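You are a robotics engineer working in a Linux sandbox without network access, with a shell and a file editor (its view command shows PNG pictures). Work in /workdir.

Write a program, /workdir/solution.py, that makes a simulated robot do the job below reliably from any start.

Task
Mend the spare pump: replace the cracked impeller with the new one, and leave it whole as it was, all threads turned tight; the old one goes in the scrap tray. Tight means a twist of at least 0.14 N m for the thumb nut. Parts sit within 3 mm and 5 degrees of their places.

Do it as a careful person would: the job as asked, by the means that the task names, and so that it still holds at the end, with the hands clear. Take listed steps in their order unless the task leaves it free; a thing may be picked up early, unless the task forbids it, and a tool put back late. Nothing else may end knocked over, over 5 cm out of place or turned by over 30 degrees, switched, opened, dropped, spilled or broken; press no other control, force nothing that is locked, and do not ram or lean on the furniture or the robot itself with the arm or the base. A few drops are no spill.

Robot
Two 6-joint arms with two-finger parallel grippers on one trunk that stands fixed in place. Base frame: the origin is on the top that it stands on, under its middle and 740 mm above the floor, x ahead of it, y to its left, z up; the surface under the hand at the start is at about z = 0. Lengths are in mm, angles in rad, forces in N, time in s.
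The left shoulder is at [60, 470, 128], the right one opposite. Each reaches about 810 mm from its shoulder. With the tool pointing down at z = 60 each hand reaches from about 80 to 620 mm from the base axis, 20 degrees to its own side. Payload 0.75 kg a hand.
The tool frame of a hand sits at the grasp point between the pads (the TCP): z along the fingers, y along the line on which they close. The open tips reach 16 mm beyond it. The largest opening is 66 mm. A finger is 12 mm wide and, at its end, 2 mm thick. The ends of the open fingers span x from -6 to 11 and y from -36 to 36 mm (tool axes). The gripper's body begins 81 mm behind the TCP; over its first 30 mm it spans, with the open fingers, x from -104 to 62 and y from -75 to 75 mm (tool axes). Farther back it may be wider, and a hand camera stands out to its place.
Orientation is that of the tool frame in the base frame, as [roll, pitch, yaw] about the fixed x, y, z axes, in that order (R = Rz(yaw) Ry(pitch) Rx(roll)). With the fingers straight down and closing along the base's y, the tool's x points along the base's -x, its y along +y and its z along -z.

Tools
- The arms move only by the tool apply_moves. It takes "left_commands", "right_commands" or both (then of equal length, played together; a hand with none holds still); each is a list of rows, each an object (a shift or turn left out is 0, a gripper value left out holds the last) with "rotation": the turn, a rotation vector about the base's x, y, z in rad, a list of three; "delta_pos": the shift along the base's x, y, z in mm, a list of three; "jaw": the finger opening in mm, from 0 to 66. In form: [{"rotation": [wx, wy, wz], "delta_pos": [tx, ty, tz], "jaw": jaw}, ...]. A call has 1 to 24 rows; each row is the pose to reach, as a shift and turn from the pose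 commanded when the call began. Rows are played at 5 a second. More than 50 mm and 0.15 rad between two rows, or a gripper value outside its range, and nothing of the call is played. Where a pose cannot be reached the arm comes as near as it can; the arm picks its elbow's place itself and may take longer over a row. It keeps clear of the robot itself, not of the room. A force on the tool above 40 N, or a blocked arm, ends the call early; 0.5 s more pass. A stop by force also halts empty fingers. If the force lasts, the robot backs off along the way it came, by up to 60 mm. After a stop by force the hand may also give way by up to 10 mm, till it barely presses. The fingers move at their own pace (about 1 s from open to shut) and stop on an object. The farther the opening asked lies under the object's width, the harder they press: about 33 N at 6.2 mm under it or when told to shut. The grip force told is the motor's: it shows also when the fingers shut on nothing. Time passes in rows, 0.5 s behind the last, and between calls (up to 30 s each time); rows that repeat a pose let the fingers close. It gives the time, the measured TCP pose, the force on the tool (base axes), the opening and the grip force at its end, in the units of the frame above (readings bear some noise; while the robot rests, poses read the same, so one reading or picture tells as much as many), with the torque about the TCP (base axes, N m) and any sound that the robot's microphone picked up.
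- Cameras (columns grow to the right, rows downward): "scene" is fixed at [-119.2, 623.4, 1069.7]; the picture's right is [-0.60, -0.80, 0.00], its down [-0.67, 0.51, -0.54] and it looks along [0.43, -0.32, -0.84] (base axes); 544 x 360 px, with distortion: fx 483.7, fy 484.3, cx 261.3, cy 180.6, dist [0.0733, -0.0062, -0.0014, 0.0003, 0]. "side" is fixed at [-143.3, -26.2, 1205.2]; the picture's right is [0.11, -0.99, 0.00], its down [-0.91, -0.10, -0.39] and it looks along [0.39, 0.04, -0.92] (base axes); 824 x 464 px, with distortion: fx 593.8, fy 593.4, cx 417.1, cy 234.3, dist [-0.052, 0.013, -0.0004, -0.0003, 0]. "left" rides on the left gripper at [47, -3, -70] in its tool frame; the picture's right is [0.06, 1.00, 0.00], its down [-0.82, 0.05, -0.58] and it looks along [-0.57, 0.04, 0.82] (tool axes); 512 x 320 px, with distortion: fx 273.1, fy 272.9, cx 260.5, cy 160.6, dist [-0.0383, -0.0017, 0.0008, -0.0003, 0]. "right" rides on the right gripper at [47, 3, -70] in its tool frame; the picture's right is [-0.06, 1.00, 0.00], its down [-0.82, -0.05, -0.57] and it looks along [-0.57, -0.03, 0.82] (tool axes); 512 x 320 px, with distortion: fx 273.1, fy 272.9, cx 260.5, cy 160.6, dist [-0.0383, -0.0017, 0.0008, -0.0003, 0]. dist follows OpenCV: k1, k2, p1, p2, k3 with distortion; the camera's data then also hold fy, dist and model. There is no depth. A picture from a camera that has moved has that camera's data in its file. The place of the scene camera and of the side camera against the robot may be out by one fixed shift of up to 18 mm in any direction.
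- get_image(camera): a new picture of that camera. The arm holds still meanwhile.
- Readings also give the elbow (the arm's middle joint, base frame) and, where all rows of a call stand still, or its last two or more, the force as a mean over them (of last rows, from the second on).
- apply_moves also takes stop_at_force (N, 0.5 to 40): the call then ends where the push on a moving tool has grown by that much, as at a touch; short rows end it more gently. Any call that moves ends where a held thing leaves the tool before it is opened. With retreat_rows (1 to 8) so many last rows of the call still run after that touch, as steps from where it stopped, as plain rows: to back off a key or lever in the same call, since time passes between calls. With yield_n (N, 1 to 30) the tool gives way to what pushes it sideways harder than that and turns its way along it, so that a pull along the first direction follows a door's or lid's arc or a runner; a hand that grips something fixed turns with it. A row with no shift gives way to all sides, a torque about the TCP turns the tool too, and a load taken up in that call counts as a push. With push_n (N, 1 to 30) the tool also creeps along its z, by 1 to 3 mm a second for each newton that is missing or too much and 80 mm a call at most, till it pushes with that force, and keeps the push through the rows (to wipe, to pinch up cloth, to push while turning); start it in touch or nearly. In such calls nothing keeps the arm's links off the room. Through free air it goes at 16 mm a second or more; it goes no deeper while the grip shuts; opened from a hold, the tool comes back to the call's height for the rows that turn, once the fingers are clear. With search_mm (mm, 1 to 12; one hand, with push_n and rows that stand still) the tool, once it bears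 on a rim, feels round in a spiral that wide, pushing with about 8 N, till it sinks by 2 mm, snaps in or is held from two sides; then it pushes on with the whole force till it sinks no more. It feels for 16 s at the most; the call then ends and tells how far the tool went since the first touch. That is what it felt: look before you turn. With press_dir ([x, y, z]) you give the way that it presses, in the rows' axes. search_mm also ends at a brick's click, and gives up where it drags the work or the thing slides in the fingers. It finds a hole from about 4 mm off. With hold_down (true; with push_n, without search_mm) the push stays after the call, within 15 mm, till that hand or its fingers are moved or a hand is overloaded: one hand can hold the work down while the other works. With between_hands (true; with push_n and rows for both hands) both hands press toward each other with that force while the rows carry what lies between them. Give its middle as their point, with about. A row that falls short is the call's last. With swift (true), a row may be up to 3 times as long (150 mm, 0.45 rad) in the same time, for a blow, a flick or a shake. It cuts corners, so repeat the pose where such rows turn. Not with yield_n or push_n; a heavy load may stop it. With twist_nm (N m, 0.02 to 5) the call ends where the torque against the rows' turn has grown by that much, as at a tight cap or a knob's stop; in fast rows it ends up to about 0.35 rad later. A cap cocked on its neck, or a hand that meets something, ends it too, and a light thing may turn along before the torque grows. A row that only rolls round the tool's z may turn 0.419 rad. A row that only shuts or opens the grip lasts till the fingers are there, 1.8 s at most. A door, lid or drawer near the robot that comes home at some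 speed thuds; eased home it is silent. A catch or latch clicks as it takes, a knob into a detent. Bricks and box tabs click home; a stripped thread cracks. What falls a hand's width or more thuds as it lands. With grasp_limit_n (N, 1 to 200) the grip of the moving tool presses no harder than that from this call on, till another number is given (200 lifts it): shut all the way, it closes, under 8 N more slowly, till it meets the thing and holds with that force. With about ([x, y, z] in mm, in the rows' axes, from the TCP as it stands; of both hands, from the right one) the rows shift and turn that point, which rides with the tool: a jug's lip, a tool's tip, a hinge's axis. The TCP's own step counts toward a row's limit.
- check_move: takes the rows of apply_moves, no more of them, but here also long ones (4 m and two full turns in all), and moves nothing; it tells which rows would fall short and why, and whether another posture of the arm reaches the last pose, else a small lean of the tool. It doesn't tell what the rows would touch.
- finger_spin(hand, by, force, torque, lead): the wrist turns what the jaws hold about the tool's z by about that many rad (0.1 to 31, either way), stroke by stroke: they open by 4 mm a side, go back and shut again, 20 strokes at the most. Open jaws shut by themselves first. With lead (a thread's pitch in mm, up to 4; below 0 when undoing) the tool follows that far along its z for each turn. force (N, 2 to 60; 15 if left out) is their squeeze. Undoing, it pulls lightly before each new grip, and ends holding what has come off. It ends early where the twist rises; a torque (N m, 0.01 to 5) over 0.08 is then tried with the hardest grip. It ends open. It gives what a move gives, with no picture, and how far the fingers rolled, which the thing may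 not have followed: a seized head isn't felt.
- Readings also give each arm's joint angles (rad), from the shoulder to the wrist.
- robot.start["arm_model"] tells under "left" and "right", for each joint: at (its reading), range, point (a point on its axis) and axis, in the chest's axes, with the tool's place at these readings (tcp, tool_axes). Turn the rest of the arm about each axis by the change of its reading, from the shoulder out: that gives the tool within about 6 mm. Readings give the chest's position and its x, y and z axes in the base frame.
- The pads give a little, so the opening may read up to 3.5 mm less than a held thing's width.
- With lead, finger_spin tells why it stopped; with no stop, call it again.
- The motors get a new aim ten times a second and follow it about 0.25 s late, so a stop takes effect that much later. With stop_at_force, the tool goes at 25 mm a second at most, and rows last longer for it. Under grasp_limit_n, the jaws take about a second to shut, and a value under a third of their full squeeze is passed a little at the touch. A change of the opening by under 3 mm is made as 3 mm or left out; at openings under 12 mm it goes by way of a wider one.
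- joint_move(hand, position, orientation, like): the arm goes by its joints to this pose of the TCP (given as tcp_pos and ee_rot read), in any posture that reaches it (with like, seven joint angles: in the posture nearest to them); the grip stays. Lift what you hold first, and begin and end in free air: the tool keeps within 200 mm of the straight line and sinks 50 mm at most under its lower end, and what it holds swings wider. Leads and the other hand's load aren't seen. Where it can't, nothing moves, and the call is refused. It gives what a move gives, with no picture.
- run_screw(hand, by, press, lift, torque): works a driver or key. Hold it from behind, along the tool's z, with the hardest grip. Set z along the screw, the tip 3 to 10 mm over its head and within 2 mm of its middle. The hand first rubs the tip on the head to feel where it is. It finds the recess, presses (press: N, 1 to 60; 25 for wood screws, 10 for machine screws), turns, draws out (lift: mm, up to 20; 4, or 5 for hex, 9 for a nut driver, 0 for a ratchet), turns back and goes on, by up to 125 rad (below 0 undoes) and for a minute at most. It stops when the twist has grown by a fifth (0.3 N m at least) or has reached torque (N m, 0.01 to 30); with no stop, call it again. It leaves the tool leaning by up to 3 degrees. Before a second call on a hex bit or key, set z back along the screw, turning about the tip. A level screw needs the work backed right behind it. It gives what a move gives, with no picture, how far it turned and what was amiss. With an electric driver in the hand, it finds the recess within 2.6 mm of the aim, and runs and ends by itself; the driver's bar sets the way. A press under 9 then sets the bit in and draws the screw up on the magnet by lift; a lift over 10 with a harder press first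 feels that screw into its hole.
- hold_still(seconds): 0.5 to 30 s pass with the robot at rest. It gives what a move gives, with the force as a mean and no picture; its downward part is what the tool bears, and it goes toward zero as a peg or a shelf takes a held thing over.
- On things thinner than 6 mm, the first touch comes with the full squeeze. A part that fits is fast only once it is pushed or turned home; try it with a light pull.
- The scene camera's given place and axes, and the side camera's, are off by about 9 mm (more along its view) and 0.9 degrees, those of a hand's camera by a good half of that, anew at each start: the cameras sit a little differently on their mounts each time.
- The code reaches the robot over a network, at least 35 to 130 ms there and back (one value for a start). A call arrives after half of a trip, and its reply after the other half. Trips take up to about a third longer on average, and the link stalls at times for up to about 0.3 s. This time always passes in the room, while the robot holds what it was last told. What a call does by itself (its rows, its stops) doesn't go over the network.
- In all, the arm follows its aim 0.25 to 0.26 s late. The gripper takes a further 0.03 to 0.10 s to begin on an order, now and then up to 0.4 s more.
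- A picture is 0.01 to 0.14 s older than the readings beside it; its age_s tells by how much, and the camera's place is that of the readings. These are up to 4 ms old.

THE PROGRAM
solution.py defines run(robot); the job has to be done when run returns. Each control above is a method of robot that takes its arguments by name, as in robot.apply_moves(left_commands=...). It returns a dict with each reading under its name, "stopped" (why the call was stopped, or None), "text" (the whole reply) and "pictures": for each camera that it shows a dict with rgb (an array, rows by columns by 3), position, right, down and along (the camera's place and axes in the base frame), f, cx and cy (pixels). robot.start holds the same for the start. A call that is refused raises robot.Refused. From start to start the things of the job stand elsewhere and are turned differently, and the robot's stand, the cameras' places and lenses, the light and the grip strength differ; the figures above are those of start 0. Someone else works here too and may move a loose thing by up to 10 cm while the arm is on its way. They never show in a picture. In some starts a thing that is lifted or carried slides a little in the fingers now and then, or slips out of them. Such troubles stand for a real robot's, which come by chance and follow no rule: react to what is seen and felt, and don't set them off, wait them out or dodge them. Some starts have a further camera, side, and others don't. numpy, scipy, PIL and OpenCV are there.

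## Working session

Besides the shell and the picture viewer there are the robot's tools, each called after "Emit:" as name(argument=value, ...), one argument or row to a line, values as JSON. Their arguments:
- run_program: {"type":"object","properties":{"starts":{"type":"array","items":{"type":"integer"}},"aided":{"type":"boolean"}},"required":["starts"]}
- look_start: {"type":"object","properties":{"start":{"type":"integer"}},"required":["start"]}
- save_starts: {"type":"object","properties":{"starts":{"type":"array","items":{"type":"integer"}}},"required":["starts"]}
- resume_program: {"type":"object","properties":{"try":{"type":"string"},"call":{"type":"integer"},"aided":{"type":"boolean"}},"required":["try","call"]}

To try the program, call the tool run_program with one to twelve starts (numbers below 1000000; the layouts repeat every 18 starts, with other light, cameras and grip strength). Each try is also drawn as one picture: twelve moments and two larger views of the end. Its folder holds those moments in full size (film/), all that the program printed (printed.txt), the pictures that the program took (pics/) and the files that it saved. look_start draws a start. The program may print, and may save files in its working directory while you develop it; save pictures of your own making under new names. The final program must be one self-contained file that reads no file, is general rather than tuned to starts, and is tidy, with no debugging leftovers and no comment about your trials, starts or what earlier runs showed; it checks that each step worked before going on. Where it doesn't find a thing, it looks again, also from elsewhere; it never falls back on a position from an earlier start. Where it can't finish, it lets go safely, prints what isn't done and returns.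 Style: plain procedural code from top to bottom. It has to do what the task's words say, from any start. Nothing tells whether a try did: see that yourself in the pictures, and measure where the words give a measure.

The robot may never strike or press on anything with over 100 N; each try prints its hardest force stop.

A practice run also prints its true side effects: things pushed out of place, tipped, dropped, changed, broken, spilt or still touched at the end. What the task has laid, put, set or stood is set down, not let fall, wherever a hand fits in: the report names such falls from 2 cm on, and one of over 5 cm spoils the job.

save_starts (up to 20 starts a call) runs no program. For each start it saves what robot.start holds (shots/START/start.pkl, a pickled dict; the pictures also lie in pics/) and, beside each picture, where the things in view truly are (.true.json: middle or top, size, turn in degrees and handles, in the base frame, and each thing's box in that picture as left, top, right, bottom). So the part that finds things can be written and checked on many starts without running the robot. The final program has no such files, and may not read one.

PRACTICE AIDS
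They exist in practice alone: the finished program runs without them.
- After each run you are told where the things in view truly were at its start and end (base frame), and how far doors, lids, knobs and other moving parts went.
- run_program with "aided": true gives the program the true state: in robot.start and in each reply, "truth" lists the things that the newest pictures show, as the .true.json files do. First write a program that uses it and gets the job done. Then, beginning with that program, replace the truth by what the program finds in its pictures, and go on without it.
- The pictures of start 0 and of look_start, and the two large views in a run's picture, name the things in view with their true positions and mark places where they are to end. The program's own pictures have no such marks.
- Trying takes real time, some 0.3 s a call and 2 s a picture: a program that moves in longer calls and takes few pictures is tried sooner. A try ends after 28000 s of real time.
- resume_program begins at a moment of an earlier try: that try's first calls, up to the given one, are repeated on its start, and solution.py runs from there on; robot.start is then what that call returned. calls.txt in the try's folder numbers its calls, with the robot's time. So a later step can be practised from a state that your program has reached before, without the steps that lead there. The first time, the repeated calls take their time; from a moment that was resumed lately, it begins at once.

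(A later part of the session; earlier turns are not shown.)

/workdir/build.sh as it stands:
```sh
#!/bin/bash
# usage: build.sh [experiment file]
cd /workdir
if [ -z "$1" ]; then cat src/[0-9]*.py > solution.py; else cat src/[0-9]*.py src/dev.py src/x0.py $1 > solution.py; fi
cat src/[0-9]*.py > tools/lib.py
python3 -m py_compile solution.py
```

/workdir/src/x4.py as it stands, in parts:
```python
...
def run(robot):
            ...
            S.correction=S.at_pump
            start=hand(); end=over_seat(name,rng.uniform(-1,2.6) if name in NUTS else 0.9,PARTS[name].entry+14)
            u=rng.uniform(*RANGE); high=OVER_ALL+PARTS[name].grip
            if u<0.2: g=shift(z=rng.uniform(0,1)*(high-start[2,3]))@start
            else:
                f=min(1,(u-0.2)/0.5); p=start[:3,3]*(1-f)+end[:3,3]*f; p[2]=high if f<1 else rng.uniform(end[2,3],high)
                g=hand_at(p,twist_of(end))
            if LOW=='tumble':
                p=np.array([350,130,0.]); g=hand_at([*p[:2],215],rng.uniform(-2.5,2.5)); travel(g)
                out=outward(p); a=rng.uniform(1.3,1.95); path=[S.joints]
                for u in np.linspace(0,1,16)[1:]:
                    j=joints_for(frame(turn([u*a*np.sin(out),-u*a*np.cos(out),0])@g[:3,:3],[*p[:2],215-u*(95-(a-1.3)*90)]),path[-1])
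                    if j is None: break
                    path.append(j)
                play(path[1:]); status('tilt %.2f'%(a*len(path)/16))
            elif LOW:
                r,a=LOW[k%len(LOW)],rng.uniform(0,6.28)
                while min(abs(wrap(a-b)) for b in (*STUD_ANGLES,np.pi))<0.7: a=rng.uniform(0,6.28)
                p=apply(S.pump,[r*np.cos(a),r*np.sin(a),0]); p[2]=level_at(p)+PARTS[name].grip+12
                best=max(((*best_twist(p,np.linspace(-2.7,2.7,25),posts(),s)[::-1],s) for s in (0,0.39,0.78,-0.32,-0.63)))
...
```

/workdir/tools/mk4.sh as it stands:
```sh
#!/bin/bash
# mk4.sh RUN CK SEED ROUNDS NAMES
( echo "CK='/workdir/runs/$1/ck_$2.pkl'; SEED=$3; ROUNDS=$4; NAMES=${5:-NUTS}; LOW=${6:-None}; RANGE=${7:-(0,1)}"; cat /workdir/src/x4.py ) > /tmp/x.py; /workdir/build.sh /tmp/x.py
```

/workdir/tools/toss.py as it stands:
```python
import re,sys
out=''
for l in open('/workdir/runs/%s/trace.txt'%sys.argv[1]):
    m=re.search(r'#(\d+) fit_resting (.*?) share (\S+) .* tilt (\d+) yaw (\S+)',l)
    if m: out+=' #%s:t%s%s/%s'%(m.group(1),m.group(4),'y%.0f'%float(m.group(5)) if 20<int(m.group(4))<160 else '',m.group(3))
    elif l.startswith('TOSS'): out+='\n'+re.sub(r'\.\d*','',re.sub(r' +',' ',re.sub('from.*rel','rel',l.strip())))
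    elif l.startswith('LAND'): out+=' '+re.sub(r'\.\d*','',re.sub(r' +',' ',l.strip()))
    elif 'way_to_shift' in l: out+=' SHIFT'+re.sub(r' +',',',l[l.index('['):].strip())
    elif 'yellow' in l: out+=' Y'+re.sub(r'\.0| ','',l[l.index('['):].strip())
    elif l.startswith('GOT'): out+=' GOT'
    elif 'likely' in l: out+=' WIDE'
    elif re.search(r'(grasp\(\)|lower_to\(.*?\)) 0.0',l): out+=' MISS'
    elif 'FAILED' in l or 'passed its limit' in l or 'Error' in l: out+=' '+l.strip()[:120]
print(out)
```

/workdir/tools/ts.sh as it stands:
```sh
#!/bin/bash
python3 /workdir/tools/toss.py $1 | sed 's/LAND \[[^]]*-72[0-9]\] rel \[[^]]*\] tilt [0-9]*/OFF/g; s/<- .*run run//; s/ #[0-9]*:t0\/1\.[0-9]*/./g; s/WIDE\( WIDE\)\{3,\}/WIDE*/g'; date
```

```bash
cd /workdir && sed -i 's/a=rng.uniform(1.3,1.95)/a=rng.uniform(1.55,1.8)/; s/p=np.array(\[350,130,0.\]); g=hand_at(\[\*p\[:2\],215\],rng.uniform(-2.5,2.5))/p=np.array([370,60,0.]); g=hand_at([*p[:2],260],rng.choice([0,2.6,-2.6])+rng.uniform(-0.1,0.1))/; s/215-u\*(95-(a-1.3)\*90)/260-u*50/' src/x4.py && grep -n "tumble" -A3 src/x4.py | head -8 | cut -c1-200; tools/mk4.sh 060_start42 465 None 8 "['housing']" "'tumble'"
```

```text
20:            if LOW=='tumble':
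21-                p=np.array([370,60,0.]); g=hand_at([*p[:2],260],rng.choice([0,2.6,-2.6])+rng.uniform(-0.1,0.1)); travel(g)
22-                out=outward(p); a=rng.uniform(1.55,1.8); path=[S.joints]
23-                for u in np.linspace(0,1,16)[1:]:
--
34:            if LOW!='tumble': travel(leaned(g))
35-            at=(hand()@S.grip)[:3,3]; S.held=None
36-            way=rng.normal(size=3)*[5,5,0]
```

Emit:
resume_program(
  try="060_start42",
  call=465,
  aided=true,
)

```text
start 42: the program ran to its end; ended at 794 s after 30 calls; force stops 0; side effects: none; picture: runs/084_start42/film.png
truly, at the start (base frame, mm): new impeller middle [318.0, 285.0, 11.0], turned -131.0 degrees; pump housing middle [195.0, 100.0, 117.0], turned -90.0 degrees; thumb nut middle [248.0, 100.0, 132.0], turned -90.0 degrees; thumb nut middle [180.0, 144.0, 132.0], turned -90.0 degrees; thumb nut middle [180.0, 56.0, 132.0], turned -90.0 degrees; scrap top [185.0, -120.0, 4.0], turned -90.0 degrees; leaflet middle [508.0, 426.0, 133.0], turned -87.0 degrees
truly, at the end (base frame, mm): new impeller middle [200.0, 100.0, 96.0], turned 179.0 degrees; pump housing middle [394.0, 96.0, 34.0], turned 38.0 degrees; shaft cap middle [200.0, 100.0, 114.0], turned -90.0 degrees; thumb nut middle [201.0, 231.0, 8.0], turned 162.0 degrees; thumb nut middle [68.0, 126.0, 8.0], turned 60.0 degrees; thumb nut middle [129.0, 237.0, 8.0], turned -165.0 degrees; cracked impeller middle [179.0, -100.0, 15.0], turned -90.0 degrees; scrap top [185.0, -120.0, 4.0], turned -90.0 degrees; scrap tray middle [185.0, -120.0, 14.0], turned -90.0 degrees; leaflet middle [508.0, 426.0, 133.0], turned -87.0 degrees
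```

```bash
cd /workdir && tools/ts.sh 084_start42 | cut -c1-700
```

```text
 #469:t0/0.90 #472:t0/0.76 GOT #483 FAILED a pose is out of the arm's reach  travel go move joints_at #495:t0/0.86
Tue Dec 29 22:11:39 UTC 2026
```

```bash
cd /workdir && ls && wc -l src/*.py && cat build.sh && cat tools/mk4.sh && cat src/x4.py
```

```text
__pycache__
build.sh
pics
runs
shots
solution.py
src
src_v1
start0
tools
view
  101 src/10_head.py
  194 src/20_vision.py
  105 src/30_shapes.py
  235 src/40_arm.py
  209 src/50_calib.py
  159 src/60_table.py
  851 src/70_steps.py
   67 src/dev.py
   37 src/x0.py
    3 src/x1.py
   24 src/x2.py
   17 src/x3.py
   56 src/x4.py
   24 src/x5.py
 2082 total
#!/bin/bash
# usage: build.sh [experiment file]
cd /workdir
if [ -z "$1" ]; then cat src/[0-9]*.py > solution.py; else cat src/[0-9]*.py src/dev.py src/x0.py $1 > solution.py; fi
cat src/[0-9]*.py > tools/lib.py
python3 -m py_compile solution.py
#!/bin/bash
# mk4.sh RUN CK SEED ROUNDS NAMES
( echo "CK='/workdir/runs/$1/ck_$2.pkl'; SEED=$3; ROUNDS=$4; NAMES=${5:-NUTS}; LOW=${6:-None}; RANGE=${7:-(0,1)}"; cat /workdir/src/x4.py ) > /tmp/x.py; /workdir/build.sh /tmp/x.py
@guarded
def run(robot):
    restore(robot,CK)
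    DEV.verbose=False
    rng=np.random.default_rng(SEED); S.correction=frame()
    alive=list(NAMES)
    for k in range(ROUNDS):
        name=alive[0] if NAMES==NUTS else alive[k%len(alive)]
        try:
            if name in S.fitted: unscrew(name) if name in NUTS else pull_off(name)
            else: fetch(name)
            print('GOT',name)
            S.correction=S.at_pump
            start=hand(); end=over_seat(name,rng.uniform(-1,2.6) if name in NUTS else 0.9,PARTS[name].entry+14)
            u=rng.uniform(*RANGE); high=OVER_ALL+PARTS[name].grip
            if u<0.2: g=shift(z=rng.uniform(0,1)*(high-start[2,3]))@start
            else:
                f=min(1,(u-0.2)/0.5); p=start[:3,3]*(1-f)+end[:3,3]*f; p[2]=high if f<1 else rng.uniform(end[2,3],high)
                g=hand_at(p,twist_of(end))
            if LOW=='tumble':
                p=np.array([370,60,0.]); g=hand_at([*p[:2],260],rng.choice([0,2.6,-2.6])+rng.uniform(-0.1,0.1)); travel(g)
                out=outward(p); a=rng.uniform(1.55,1.8); path=[S.joints]
                for u in np.linspace(0,1,16)[1:]:
                    j=joints_for(frame(turn([u*a*np.sin(out),-u*a*np.cos(out),0])@g[:3,:3],[*p[:2],260-u*50]),path[-1])
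                    if j is None: break
                    path.append(j)
                play(path[1:]); status('tilt %.2f'%(a*len(path)/16))
            elif LOW:
                r,a=LOW[k%len(LOW)],rng.uniform(0,6.28)
                while min(abs(wrap(a-b)) for b in (*STUD_ANGLES,np.pi))<0.7: a=rng.uniform(0,6.28)
                p=apply(S.pump,[r*np.cos(a),r*np.sin(a),0]); p[2]=level_at(p)+PARTS[name].grip+12
                best=max(((*best_twist(p,np.linspace(-2.7,2.7,25),posts(),s)[::-1],s) for s in (0,0.39,0.78,-0.32,-0.63)))
                print('low',p,best); g=slanted(hand_at(p,best[1]),best[2])
            if LOW!='tumble': travel(leaned(g))
            at=(hand()@S.grip)[:3,3]; S.held=None
            way=rng.normal(size=3)*[5,5,0]
            if LOW=='tumble': set_jaw(66); play(path[::-1])
            else: move(shift(*way)@hand(),3,jaw=PARTS[name].jaw)
            S.held=name
            print('TOSS',k,name,'from',at,'rel',apply(inv(S.pump),at))
            S.robot.hold_still(seconds=2.0)
            seen={}
            for cam in ('scene','left'):
                S.robot.get_image(camera=cam)
                for t in DEV.truth:
                    if {'cap':'cap','new impeller':'new imp'}.get(name,'thumb' if name in NUTS else name) in t['name']: seen[tuple(t['centre'])]=t.get('tilt')
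            for c,tl in seen.items():
                if all(norm(np.array(c[:2])-middle_of(o,p)[:2])>8 for o,p in S.places.items() if o!=name): print('LAND',np.round(c),'rel',np.round(apply(inv(S.pump),c)),'tilt',tl)
            find_again(name)
        except Failed as e:
            print('drop',name,e)
            if not isinstance(e,Slipped): alive.remove(name)
            try: let_go()
            except Failed: pass
            S.held=None
            if not alive: break
```

```bash
cd /workdir && cat src/10_head.py src/20_vision.py
```

```text
"""Replace the pump's impeller with the left hand, guided by its camera.

Lengths are in mm and angles in rad. Poses are 4x4 matrices in the base frame.
The frame of each part has its origin on the part's axis, at its underside.
"""
from types import SimpleNamespace

import cv2
import numpy as np
from numpy.linalg import inv, norm
from scipy import ndimage
from scipy.optimize import least_squares
from scipy.spatial.transform import Rotation

# The pump, in its own frame: origin on the table under the shaft, outlet toward -x.
PLATE = 17.0
DECK = 83.0
STUD_ANGLES = np.radians([0.0, 115.0, -115.0])
STUD_CIRCLE = 48.0
STUD_TOP = 132.5
NUT_SEAT = 123.7
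OVER_ALL = 168.0
PITCH = 0.8
THREAD = 4.9
TIGHT = 0.21

# The hand.
DOWN = np.diag([-1.0, 1.0, -1.0])
TIP = 16.0
JOINTS = [0, 1, 3, 4, 5, 6]
SHAKE = np.array([8.0, 0.0, 0.0, 8.0, 0.0, 25.0]) / 1000
SAG = np.array([0.0, -5.0, -7.0, 0.0, 0.0, 0.0]) / 1000
# Boxes round the shut fingers, and round the camera, rail and bracket: height over the TCP, back, front, half width.
FINGER_BOXES = [(-TIP, -11, 6, 6), (0, -16, 13, 15), (15, -21, 20, 22), (30, -26, 26, 29)]
BODY_BOXES = [(54, -63, 0, 18), (66, -24, 24, 76), (81, -35, 108, 24), (140, -35, 35, 35)]

# How far the fingers may slant at the table with the camera, or with the bracket, on the low side.
SLANTS = (0.78, -0.63)
# A part that is tilted by more than this is put right before it is picked up.
ASKEW = 0.12

S = SimpleNamespace()


class Failed(Exception):
    """A step did not work and cannot be put right."""


class Slipped(Failed):
    """The held part has left the fingers."""


# ---------------------------------------------------------------- geometry

def frame(rotation=np.eye(3), origin=(0, 0, 0)):
    pose = np.eye(4)
    pose[:3, :3] = rotation
    pose[:3, 3] = origin
    return pose


def shift(x=0.0, y=0.0, z=0.0):
    return frame(origin=(x, y, z))


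def turn(vector):
    return Rotation.from_rotvec(vector).as_matrix()


def spin(angle):
    return frame(turn([0, 0, angle]))


def rotvec(matrix):
    return Rotation.from_matrix(matrix[:3, :3]).as_rotvec()


def nudge(six):
    return frame(turn(six[:3]), six[3:])


def apply(pose, points):
    return np.asarray(points, float) @ pose[:3, :3].T + pose[:3, 3]


def heading(pose):
    return np.arctan2(pose[1, 0], pose[0, 0])


def wrap(angle, period=2 * np.pi):
    return (angle + period / 2) % period - period / 2


def hand_down(position, yaw):
    """The tool pointing straight down, its camera looking toward the direction yaw."""
    return frame(turn([0, 0, yaw]) @ DOWN, position)


def hand_yaw(pose):
    return np.arctan2(-pose[0, 1], pose[1, 1])


# ---------------------------------------------------------------- pictures

# Columns: brightness, red against blue ("warm"), green against both.
CHANNELS = np.array([[1 / 3, 1, -0.5], [1 / 3, 0, 1], [1 / 3, -1, -0.5]], np.float32)


def project(view, points):
    """Pixels of points that are given in the camera's frame."""
    depth = np.maximum(points[..., 2], 1.0)
    x, y = points[..., 0] / depth, points[..., 1] / depth
    k1, k2, p1, p2 = view.dist[:4]
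    r2 = np.minimum(x * x + y * y, 2.0)
    k = 1 + k1 * r2 + k2 * r2 * r2
    u = x * k + 2 * p1 * x * y + p2 * (r2 + 2 * x * x)
    v = y * k + p1 * (r2 + 2 * y * y) + 2 * p2 * x * y
    return np.stack([u, v], -1) * view.focal + view.centre


def pixels(view, points):
    return project(view, apply(inv(view.pose), points))


def sample(image, uv, outside=None):
    """Values of an image at an array of pixels of any shape."""
    flat = uv.reshape(-1, 2).astype(np.float32)
    grid = np.resize(flat, (len(flat) // 1024 + 1, 1024, 2))
    border = cv2.BORDER_REPLICATE if outside is None else cv2.BORDER_CONSTANT
    values = cv2.remap(image, grid, None, cv2.INTER_LINEAR, borderMode=border, borderValue=outside or 0)
    return values.reshape((-1,) + image.shape[2:])[:len(flat)].reshape(uv.shape[:-1] + image.shape[2:])


def make_view(picture):
    """A picture, also in the three CHANNELS, with its camera."""
    rgb = cv2.GaussianBlur(picture["rgb"].astype(np.float32), (0, 0), 0.6) + 25
    axes = np.array([picture["right"], picture["down"], picture["along"]]).T
    return SimpleNamespace(
        rgb=rgb, colour=np.log(rgb) @ CHANNELS,
        pose=frame(turn(rotvec(axes)), picture["position"]),
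        focal=np.array([picture["f"], picture.get("fy", picture["f"])]),
        centre=np.array([picture["cx"], picture["cy"]]),
        dist=np.array(picture.get("dist", np.zeros(5)), float),
        blind=np.pad(np.zeros(np.array(rgb.shape[:2]) - 6, np.float32), 3, constant_values=1))


# ---------------------------------------------------------------- fitting shapes to pictures
# A shape is a list of items (kind, pose, sizes...). "drum" and "block" are solids that hide
# what lies behind them; the other kinds are edges that should show in a picture: a "line", a
# cylinder's "sides", a "ring", its "near" or "far" half, or the half that outlines a "top" or "bottom".

def placed(shape, pose):
    return [(item[0], pose @ item[1]) + item[2:] for item in shape]


def solids(shape):
    return [item for item in shape if item[0] in ("drum", "block")]


def rings(radii, heights, count=24):
    angle = np.arange(count) * 2 * np.pi / count
    return np.array([(r * np.cos(a), r * np.sin(a), z) for r in radii for z in heights for a in angle])


def hull(shape):
    """Points round both ends of each of a shape's drums."""
    return np.vstack([apply(item[1], rings(item[2:3], item[3:], 12)) for item in shape if item[0] == "drum"])


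def hidden(points, eye, shape):
    """Which of the points the solids of a shape hide from the eye."""
    out = np.zeros(len(points), bool)
    for kind, pose, *size in solids(shape):
        local = inv(pose)
        start = apply(local, eye)
        ray = apply(local, points) - start
        length = norm(ray, axis=1)
        ray = ray / length[:, None] + 1e-9
        if kind == "drum":
            radius, bottom, top = size
            a = ray[:, 0] ** 2 + ray[:, 1] ** 2
            b = ray[:, :2] @ start[:2]
            root = np.sqrt(np.maximum(b * b - a * (start[:2] @ start[:2] - (radius - 0.15) ** 2), 0))
            ends = (np.array([[bottom + 0.1], [top - 0.1]]) - start[2]) / ray[:, 2]
            enter = np.maximum((-b - root) / a, ends.min(0))
            leave = np.minimum((-b + root) / a, ends.max(0))
        else:
            ends = (np.array([np.add(size[0], 0.1), np.add(size[1], -0.1)])[:, None] - start) / ray
            enter, leave = ends.min(0).max(1), ends.max(0).min(1)
        out |= (leave > np.maximum(enter, 0)) & (enter < length - 0.6)
    return out


def outline(shape, eye):
    """Points along the edges of a shape as seen from the eye, and the edges' directions there."""
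    points, directions = [np.zeros((0, 3))], [np.zeros((0, 3))]
    for kind, pose, *size in shape:
        if kind in ("drum", "block"):
            continue
        x, y, z = apply(inv(pose), eye)
        steps = (np.arange(size[-1]) + 0.5) / size[-1]
        if kind == "line":
            start, end = np.array(size[:2], float)
            along = start + steps[:, None] * (end - start)
            way = np.tile((end - start) / norm(end - start), (len(steps), 1))
        elif kind == "sides":
            radius, bottom, top = size[:3]
            if np.hypot(x, y) < 1.3 * radius:
                continue
            angle = np.repeat(np.arctan2(y, x) + np.array([1, -1]) * np.arccos(radius / np.hypot(x, y)), len(steps))
            along = np.c_[radius * np.cos(angle), radius * np.sin(angle), np.tile(bottom + steps * (top - bottom), 2)]
            way = np.tile([0.0, 0.0, 1.0], (len(angle), 1))
        else:
            radius, height = size[:2]
            angle = 2 * np.pi * steps
            near = x * np.cos(angle) + y * np.sin(angle) > radius
            halves = {"ring": near | ~near, "near": near, "far": ~near,
                      "top": near ^ (z > height), "bottom": near ^ (z < height)}
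            angle = angle[halves[kind]]
            along = np.c_[radius * np.cos(angle), radius * np.sin(angle), np.full(len(angle), height)]
            way = np.c_[-np.sin(angle), np.cos(angle), np.zeros(len(angle))]
        points.append(apply(pose, along))
        directions.append(way @ pose[:3, :3].T)
    return np.vstack(points), np.vstack(directions)


def edges_in_view(view, shape, pose, others=()):
    """The edge points of a shape that the camera can see, their pixels and their normals."""
    to_camera = inv(view.pose) @ pose
    eye = inv(to_camera)[:3, 3]
    points, directions = outline(shape, eye)
    uv = project(view, apply(to_camera, points))
    along = project(view, apply(to_camera, points + 0.1 * directions)) - uv
    normal = along[:, ::-1] * [1, -1] / (norm(along, axis=1)[:, None] + 1e-9)
    seen = sample(view.blind, uv, 1) < 0.1
    seen[seen] = ~hidden(points[seen], eye, list(shape) + placed(others, inv(pose)))
    return points[seen], uv[seen], normal[seen]


def edge_offsets(view, uv, normal, reach):
    """For each point, how far along its normal the picture has steps in colour (inf: none)."""
    steps = np.arange(-reach - 1.5, reach + 1.51, 0.5)
    line = uv[:, None] + normal[:, None] * steps[:, None]
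    aside = (normal[:, ::-1] * [1, -1])[:, None]
    profile = np.mean([sample(view.rgb, line + k * aside) for k in (-1, 0, 1)], 0)
    profile = profile / profile.mean(1)[:, None] @ CHANNELS
    slope = norm(profile[:, 4:] - profile[:, :-4], axis=2) / 2
    before, here, after = slope[:, :-2], slope[:, 1:-1], slope[:, 2:]
    peak = (here >= before) & (here > after) & (here > 0.03) & (here > 0.3 * slope.max(1)[:, None])
    offset = steps[3:-3] + 0.25 * (before - after) / np.minimum(before - 2 * here + after, -1e-9)
    return np.where(peak, offset, np.inf)


def slide_onto_edges(view, shape, pose, reach, others=()):
    """The pose shifted across the view to where the shape's outline meets the most contrast."""
    points, uv, normal = edges_in_view(view, shape, pose, others)
    if len(points) < 10:
        return pose
    keep = slice(None, None, len(points) // 200 + 1)
    grid = np.linspace(-reach, reach, 2 * int(reach / 1.5) + 1)
    moves = np.stack(np.meshgrid(grid, grid), -1).reshape(-1, 2)
    at, across = uv[keep, None] + moves, 1.5 * normal[keep, None]
    smooth = cv2.GaussianBlur(view.colour, (0, 0), 1.0)
    contrast = norm(sample(smooth, at + across) - sample(smooth, at - across), axis=2)
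    best = moves[(np.minimum(contrast, 0.3) * (1 - sample(view.blind, at, 1))).mean(0).argmax()]
    depth = np.median(apply(inv(view.pose) @ pose, points)[:, 2])
    return shift(*view.pose[:3, :2] @ (best * depth / view.focal)) @ pose


def fit_shape(view, shape, pose, slack, others=(), reaches=(6, 4, 3, 2), prior=None):
    """Fit a shape's pose to the picture's edges, held to the prior by the six slacks.

    Returns the pose and the share of the shape's visible edges that the picture shows.
    """
    prior = pose if prior is None else prior
    stiffness = 1 / np.square(slack)
    to_camera = inv(view.pose)
    for reach in reaches:
        points, uv, normal = edges_in_view(view, shape, pose, others)
        if len(points) < 12:
            return pose, 0.0
        offsets = edge_offsets(view, uv, normal, reach)
        for _ in range(4):
            now = project(view, apply(to_camera @ pose, points))
            gaps = offsets - ((now - uv) * normal).sum(1)[:, None]
            gap = np.clip(gaps[np.arange(len(gaps)), np.abs(gaps).argmin(1)], -99, 99)
            weight = (np.abs(gap) < reach) / (1 + (3 * gap / reach) ** 2)
            slope = np.stack([((project(view, apply(to_camera @ pose @ nudge(e), points)) - now) * normal).sum(1)
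                              for e in np.eye(6) * 1e-4], 1) / 1e-4
            off = inv(prior) @ pose
            pull = stiffness * np.r_[rotvec(off), off[:3, 3]]
            pose = pose @ nudge(np.linalg.solve(slope.T @ (slope * weight[:, None]) + np.diag(stiffness),
                                                slope.T @ (weight * gap) - pull))
    return pose, float(np.mean(np.abs(gap) < 1.0))
```

```bash
cd /workdir && cat src/30_shapes.py src/40_arm.py
```

```text
# ---------------------------------------------------------------- the shapes of the things

def stud_pose(index, height=0.0):
    return spin(STUD_ANGLES[index]) @ shift(STUD_CIRCLE, 0, height)


def stand_shape():
    here = frame()
    shape = [("drum", here, 57.5, 75, DECK), ("block", here, (-50, -30, 17), (30, 30, 72)),
             ("far", here, 57.5, DECK, 100), ("near", here, 57.5, 75, 100),
             ("ring", here, 34.07, DECK, 60), ("ring", here, 31.3, DECK, 60)]
    for index in range(3):
        stud = stud_pose(index)
        shape += [("drum", stud, 2.3, DECK, 132), ("sides", stud, 2.34, 86, 120, 10), ("near", stud, 2.34, DECK, 8),
                  ("sides", stud, 2.5, 125, 131, 3), ("far", stud, 2.5, 131.8, 8)]
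    for quarter in range(4):
        side = spin(quarter * np.pi / 2)
        shape += [("line", side, (74.6, -73, 17), (74.6, 73, 17), 24),
                  ("ring", side @ shift(61.7, 61.7), 4.2, 19.5, 12)]
    return shape


def housing_shape(lying=False):
    here = frame()
    outlet = frame(turn([0, -np.pi / 2, 0]), (0, 0, 17))
    shape = [("drum", here, 35, 0, 39.3), ("drum", here, 12.1, 39, 67.8), ("drum", outlet, 11, 0, 63),
             ("ring", here, 35, 38.8, 60), ("near", here, 35, 0, 60), ("sides", here, 35, 3, 37, 8),
             ("ring", here, 9.3, 67.8, 24), ("sides", outlet, 10.6, 38, 54, 6)]
    shape += [("far", here, 35, 0, 60), ("sides", here, 11.4, 42, 60, 6), ("top", here, 11.4, 67.8, 24),
              ("top", outlet, 10.6, 63, 24)] * lying
    for index in range(3):
        boss = stud_pose(index)
        shape += [("drum", boss, 7.82, 0, 40.1), ("block", boss, (-16, -3, 0), (-4, 3, 38)),
                  ("sides", boss, 7.82, 3, 38, 8), ("near", boss, 7.82, 0, 16), ("far", boss, 7.82, 40.1, 20),
                  ("ring", boss, 3.6, 40.1, 10)]
        shape += [("far", boss, 7.82, 0, 16), ("ring", boss, 3.6, 0, 10)] * lying
    return shape


def nut_shape(lying=False):
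    here = frame()
    shape = [("drum", here, 10.33, 6.6, 15.2), ("drum", here, 6.7, 0, 7),
             ("top", here, 10.33, 15, 48), ("bottom", here, 10.33, 6.6, 48), ("sides", here, 10.33, 7.3, 14.3, 4),
             ("ring", here, 2.6, 16, 16), ("ring", here, 2.6, 0, 16)]
    return shape + [("bottom", here, 6.7, 0, 30), ("sides", here, 6.7, 0.7, 4.5, 3)] * lying


def cap_shape(lying=False):
    here = frame()
    return [("drum", here, 7.58, 0, 10.5), ("bottom", here, 7.58, 0, 56), ("sides", here, 7.58, 1, 9.5, 6 + 4 * lying),
            ("top", here, 6.2, 12, 48) if lying else ("top", here, 7.58, 10, 56)]


def impeller_shape(lying=False):
    here = frame()
    shape = [("drum", here, 25, 0, 3), ("top", here, 25, 3, 60), ("bottom", here, 25, 0 if lying else 0.8, 60),
             ("drum", here, 8.4, 0, 21.5), ("ring", here, 8.4, 21.5, 30), ("sides", here, 8.4, 13, 20, 4)]
    for quarter in range(4):
        vane = spin(quarter * np.pi / 2)
        shape += [("block", vane, (8, -1.17, 1), (25, 1.17, 12.7)), ("line", vane, (3, -2.4, 22), (3, 2.4, 22), 4)]
        shape += [("line", vane, (3, -2.4, 0), (3, 2.4, 0), 4)] * lying
        shape += [("line", vane, (10, side, 12.7), (24, side, 12.7), 6) for side in (-1.17, 1.17)]
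    return shape


# For each part: its seat on the pump, its size and symmetry; the TCP's height over its underside in the grip, its
# width there and the opening to come with; how far over its seat it meets its stud or shaft, how far over it
# a light push leaves it, and the push that takes it home.
# For when it has fallen: the height of its middle, its usual tilts (angle, height of the middle over the table),
# and its holds (greatest tilt, opening to come with, points of which the pads take the highest).
IMPELLER = dict(shape=impeller_shape(), seat=shift(z=85), radius=25, height=22, symmetry=4,
                grip=30, width=15.3, jaw=30, entry=28.5, rest=17.5, push=35,
                lying=impeller_shape(True), middle=1.5, tilts=[(2.39, 20.8), (2.64, 22), (np.pi, 20.5)],
                holds=[(0.8, 35, [(0, 0, 20.5)]), (np.pi, 64, [(0, 0, 1.5)])])
CAP = dict(shape=cap_shape(), seat=shift(z=107.6), radius=8, height=12, symmetry=60,
           grip=17.5, width=13.7, jaw=28, entry=5.9, rest=1.5, push=30,
           lying=cap_shape(True), middle=6, tilts=[(np.pi / 2, 7.6), (np.pi, 6)],
           holds=[(np.pi, 31, [(0, 0, 6)])], bored=False)
HOUSING = dict(shape=housing_shape(), seat=shift(z=DECK), radius=62, height=68, symmetry=1,
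               grip=63, width=22.7, jaw=38, entry=49.5, rest=1.5, push=13,
               lying=housing_shape(True), middle=24, tilts=[],
               holds=[(1.9, 42, [(0, 0, 55)]), (np.pi, 34, [stud_pose(index, 26)[:3, 3] for index in range(3)])])
NUT = dict(shape=nut_shape(), radius=11, height=16, symmetry=60,
           grip=22, width=19.4, jaw=31, entry=8.8, rest=THREAD, push=10,
           lying=nut_shape(True), middle=11, tilts=[(0.88, 12.1), (np.pi / 2, 10.3), (np.pi, 5)],
           holds=[(np.pi, 36, [(0, 0, 11)])], bored=True)
NUTS = ["first nut", "second nut", "third nut"]
SMALL = ["cap", *NUTS]
PARTS = {name: SimpleNamespace(**values, hull=hull(values["shape"])) for name, values in [
    ("old impeller", IMPELLER), ("new impeller", IMPELLER), ("cap", CAP), ("housing", HOUSING),
    *[(name, dict(NUT, seat=stud_pose(index, NUT_SEAT))) for index, name in enumerate(NUTS)]]}
STAND = stand_shape()


def pump_shape(without=None):
    """The stand with the parts that are on it now."""
    return STAND + [item for name, pose in S.fitted.items() if name != without for item in placed(PARTS[name].shape, pose)]


def finger_corners(opening, side):
    """Corners of a finger's outline from the hand camera: outer edge, tip and far edge."""
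    corners = np.array([(15.1, 15.4, -15), (9.1, 1.6, TIP), (9.1, 0, TIP), (-0.8, -0.1, TIP), (-12, 3, -15)])
    return (corners + [0, opening / 2, 0]) * [1, side, 1]


# ---------------------------------------------------------------- the arm

def arm(joints):
    """The tool's pose at these joint angles, and its Jacobian (turn first, then shift)."""
    pose, axes, points = shift(*S.chest), [], []
    for angle, index in zip(joints, JOINTS):
        axis = np.array(S.model["axis"][index]) / norm(S.model["axis"][index])
        point = np.array(S.model["point"][index])
        axes.append(pose[:3, :3] @ axis)
        points.append(apply(pose, point))
        rotation = turn(axis * (angle - S.model["at"][index]))
        pose = pose @ frame(rotation, point - rotation @ point)
    pose = pose @ frame(turn(rotvec(np.array(S.model["tool_axes"]).T)), S.model["tcp"])
    return pose, np.vstack([np.transpose(axes), np.cross(axes, pose[:3, 3] - np.array(points)).T])


def difference(goal, pose):
    return np.r_[rotvec(goal[:3, :3] @ pose[:3, :3].T), goal[:3, 3] - pose[:3, 3]]


def true_pose(joints):
    """Where the tool really is at these joint readings."""
    return S.correction @ arm(joints + S.offsets)[0]


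def hand():
    return true_pose(S.joints)


def outward(point):
    """The direction from the shoulder to a point: the hand's yaw with the wrist in mid range."""
    return np.arctan2(point[1] - S.shoulder[1], point[0] - S.shoulder[0])


def hand_at(position, twist):
    """The tool pointing down, with the wrist turned by the twist from mid range."""
    return hand_down(position, outward(position) + twist)


def slanted(pose, slant):
    """An upright pose of the hand, swung about its pads so that the fingers slant away from the camera."""
    pads = shift(2.5, 0, 10)
    return pose @ shift(z=10) @ frame(turn([0, -slant, 0])) @ inv(pads) if slant else pose


def twist_of(pose):
    return wrap(hand_yaw(pose) - outward(pose[:3, 3]))


def joints_for(goal, near=None):
    """The joint readings that put the tool at the goal, or None where it is out of reach."""
    goal = inv(S.correction) @ goal
    if near is None:
        near = np.array([-outward(goal[:3, 3]), 0.1, 1.7, 0, 1.35, twist_of(goal)])
    joints = near + S.offsets
    for _ in range(25):
        pose, jacobian = arm(joints)
        error = difference(goal, pose)
        if norm(error * [200, 200, 200, 1, 1, 1]) < 0.01:
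            joints = joints - S.offsets
            joints[5] = wrap(joints[5])
            return joints if np.all(joints > S.limits[:, 0]) and np.all(joints < S.limits[:, 1]) else None
        step = np.linalg.solve(jacobian, error)
        joints = joints + step * min(1, 0.4 / np.abs(step).max())
    return None


def joints_at(goal):
    joints = joints_for(goal)
    if joints is None:
        raise Failed("a pose is out of the arm's reach")
    return joints


def leaned(goal):
    """The pose with the fingers leaning outward by as little as brings it well into reach."""
    out = outward(goal[:3, 3])
    for angle in np.arange(0, 0.85, 0.04):
        pose = frame(turn([angle * np.sin(out), -angle * np.cos(out), 0]) @ goal[:3, :3], goal[:3, 3])
        joints = joints_for(pose)
        if joints is not None and joints[2] > 0.5:
            return pose
    raise Failed("a pose is out of the arm's reach")


def read(reply):
    """Take in the readings of a reply."""
    S.reply = reply
    S.joints = np.array(reply["left_joint angles"])[JOINTS]
    S.opening = reply["left_opening"]
    return reply


def has_slipped():
    return S.opening < S.width - 4


def command(rows, aim=None, **options):
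    """Play rows that leave the left arm's motors with this aim. Returns why they were stopped, or None."""
    reply = read(S.robot.apply_moves(left_commands=rows, **options))
    stopped = reply["stopped"] or ("out of reach" if "out of reach" in reply["text"] else None)
    if stopped or "push_n" in options:
        S.aim = S.joints
    elif aim is not None:
        S.aim = aim
    if S.held and has_slipped():
        raise Slipped(f"the {S.held} slipped out of the fingers")
    return stopped


def play(path, jaw=None, **options):
    """Move through a list of joint angles: the motors' aim changes by as much as the readings are to."""
    aims = [S.aim]
    for aim in np.array(path) + S.aim - S.joints:
        step, change = difference(arm(aim)[0], arm(aims[-1])[0]), np.abs(aim - aims[-1])
        rows = change[5] / 0.4 if change[:5].max() < 1e-6 else max(norm(step[:3]) / 0.14, norm(step[3:]) / 45)
        aims += list(np.linspace(aims[-1], aim, int(rows) + 2)[1:])
    for first in range(1, len(aims), 20):
        steps = [difference(arm(aim)[0], arm(S.aim)[0]) for aim in aims[first:first + 20]]
        rows = [{"rotation": step[:3].tolist(), "delta_pos": step[3:].tolist()} for step in steps]
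        if jaw is not None:
            rows[0]["jaw"] = jaw
        stopped = command(rows, aims[first + len(rows) - 1], **options)
        if stopped:
            return stopped
    return None


def move(goal, step=30.0, jaw=None, **options):
    """Move the tool in a straight line. Returns why it was stopped, or None."""
    start, end = hand(), joints_at(goal)
    count = int(max(norm(goal[:3, 3] - start[:3, 3]) / step, np.abs(end - S.joints).max() / 0.08)) + 1
    path = []
    for part in np.arange(1, count + 1) / count:
        joints = S.joints + part * (end - S.joints)
        pose = true_pose(joints)
        pose[:3, 3] = start[:3, 3] + part * (goal[:3, 3] - start[:3, 3])
        on_line = joints_for(pose, joints)
        path.append(joints if on_line is None else on_line)
    return play(path, jaw, **options)


def go(goal, step=30.0, jaw=None):
    """Move through free air to within a few millimetres of a pose."""
    for _ in range(3):
        if move(goal, step, jaw):
            raise Failed("the arm met something on its way")
        error = difference(goal, hand())
        if norm(error[3:]) < 8 and norm(error[:3]) < 0.04:
            return
    if norm(error[3:]) > 25:
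        raise Failed("the arm does not get where it is sent")


def line_up(goal, depth=TIP, within=0.6):
    """Bring the point this deep along the fingers over its goal.

    Each try ends with the same short way down, so the joints' friction always pulls the same way
    and the arm trails its aim by a known amount.
    """
    target = joints_at(goal)
    away = joint_step(9) + SHAKE
    for attempt in range(9):
        aim = S.joints + (target - S.joints) * (1 if attempt < 2 else 0.7)
        if play([aim + away * part for part in (1, 1, 0.6, 0.3, 0.1, 0)]):
            raise Failed("the arm met something on its way")
        error = difference(goal @ shift(z=depth), hand() @ shift(z=depth))
        if norm(error[3:5]) < within + 0.08 * attempt and abs(error[5]) < 2.5 and norm(error[:3]) < 0.012:
            break
    S.sag, S.aim = SAG, S.joints + SAG - away / 2


def joint_step(rise):
    """The change of the joints that raises the tool by so much."""
    return np.linalg.solve(arm(S.joints + S.offsets)[1], [0, 0, 0, 0, 0, rise])


def climb(rise, step=10.0, **options):
    """Move straight up, or down if the rise is negative."""
    goal = shift(z=rise) @ hand()
    return move(leaned(goal) if joints_for(goal) is None else goal, step, **options)


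def lower_to(height):
    """Creep down to a height of the tool. Returns whether it got there without a touch."""
    for _ in range(6):
        left = hand()[2, 3] - height
        if left < 0.7:
            return True
        if climb(-max(left - 1.5, 0.7 * left, 1.0), 4, stop_at_force=10):
            break
    return hand()[2, 3] - height < 2


def roll(angle, rest=None, **options):
    """Turn the wrist clockwise from above. Given a pose, the other joints are first aimed to come to rest there."""
    wrist = np.eye(6)[5]
    start = S.joints if rest is None else S.joints + (joints_at(rest) + S.sag - S.aim) * (1 - wrist)
    return play([start, start - angle * wrist], **options)


def slacken():
    """Take the push off: aim the motors so that the hand would rest where it is."""
    play([2 * S.joints + S.sag - S.aim])


def set_jaw(opening):
    command([{"jaw": opening}] * 3)
    return S.opening


def held_shape():
    return placed(PARTS[S.held].shape, hand() @ S.grip) if S.held else []


def look():
    """A picture from the hand camera, with its calibrated pose and the fingers blanked out."""
    view = make_view(S.robot.get_image(camera="left")["pictures"]["left"])
    view.joints, view.opening, view.held = S.joints, S.opening, held_shape()
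    return aim_view(view) if S.mount is not None else view


def aim_view(view):
    view.pose = true_pose(view.joints) @ S.mount
    fingers = np.zeros(view.blind.shape, np.uint8)
    for side in (-1, 1):
        corners = project(view, apply(inv(S.mount), finger_corners(view.opening, side)))
        outer = corners[1] + 20 * (corners[0] - corners[1])
        inner = corners[3] + 20 * (corners[4] - corners[3])
        cv2.fillPoly(fingers, [np.round([outer, *corners[1:4], inner]).astype(np.int32)], 1)
    view.fingers = fingers
    view.blind = np.maximum(view.blind, cv2.dilate(fingers, np.ones((7, 7), np.uint8)))
    return view
```

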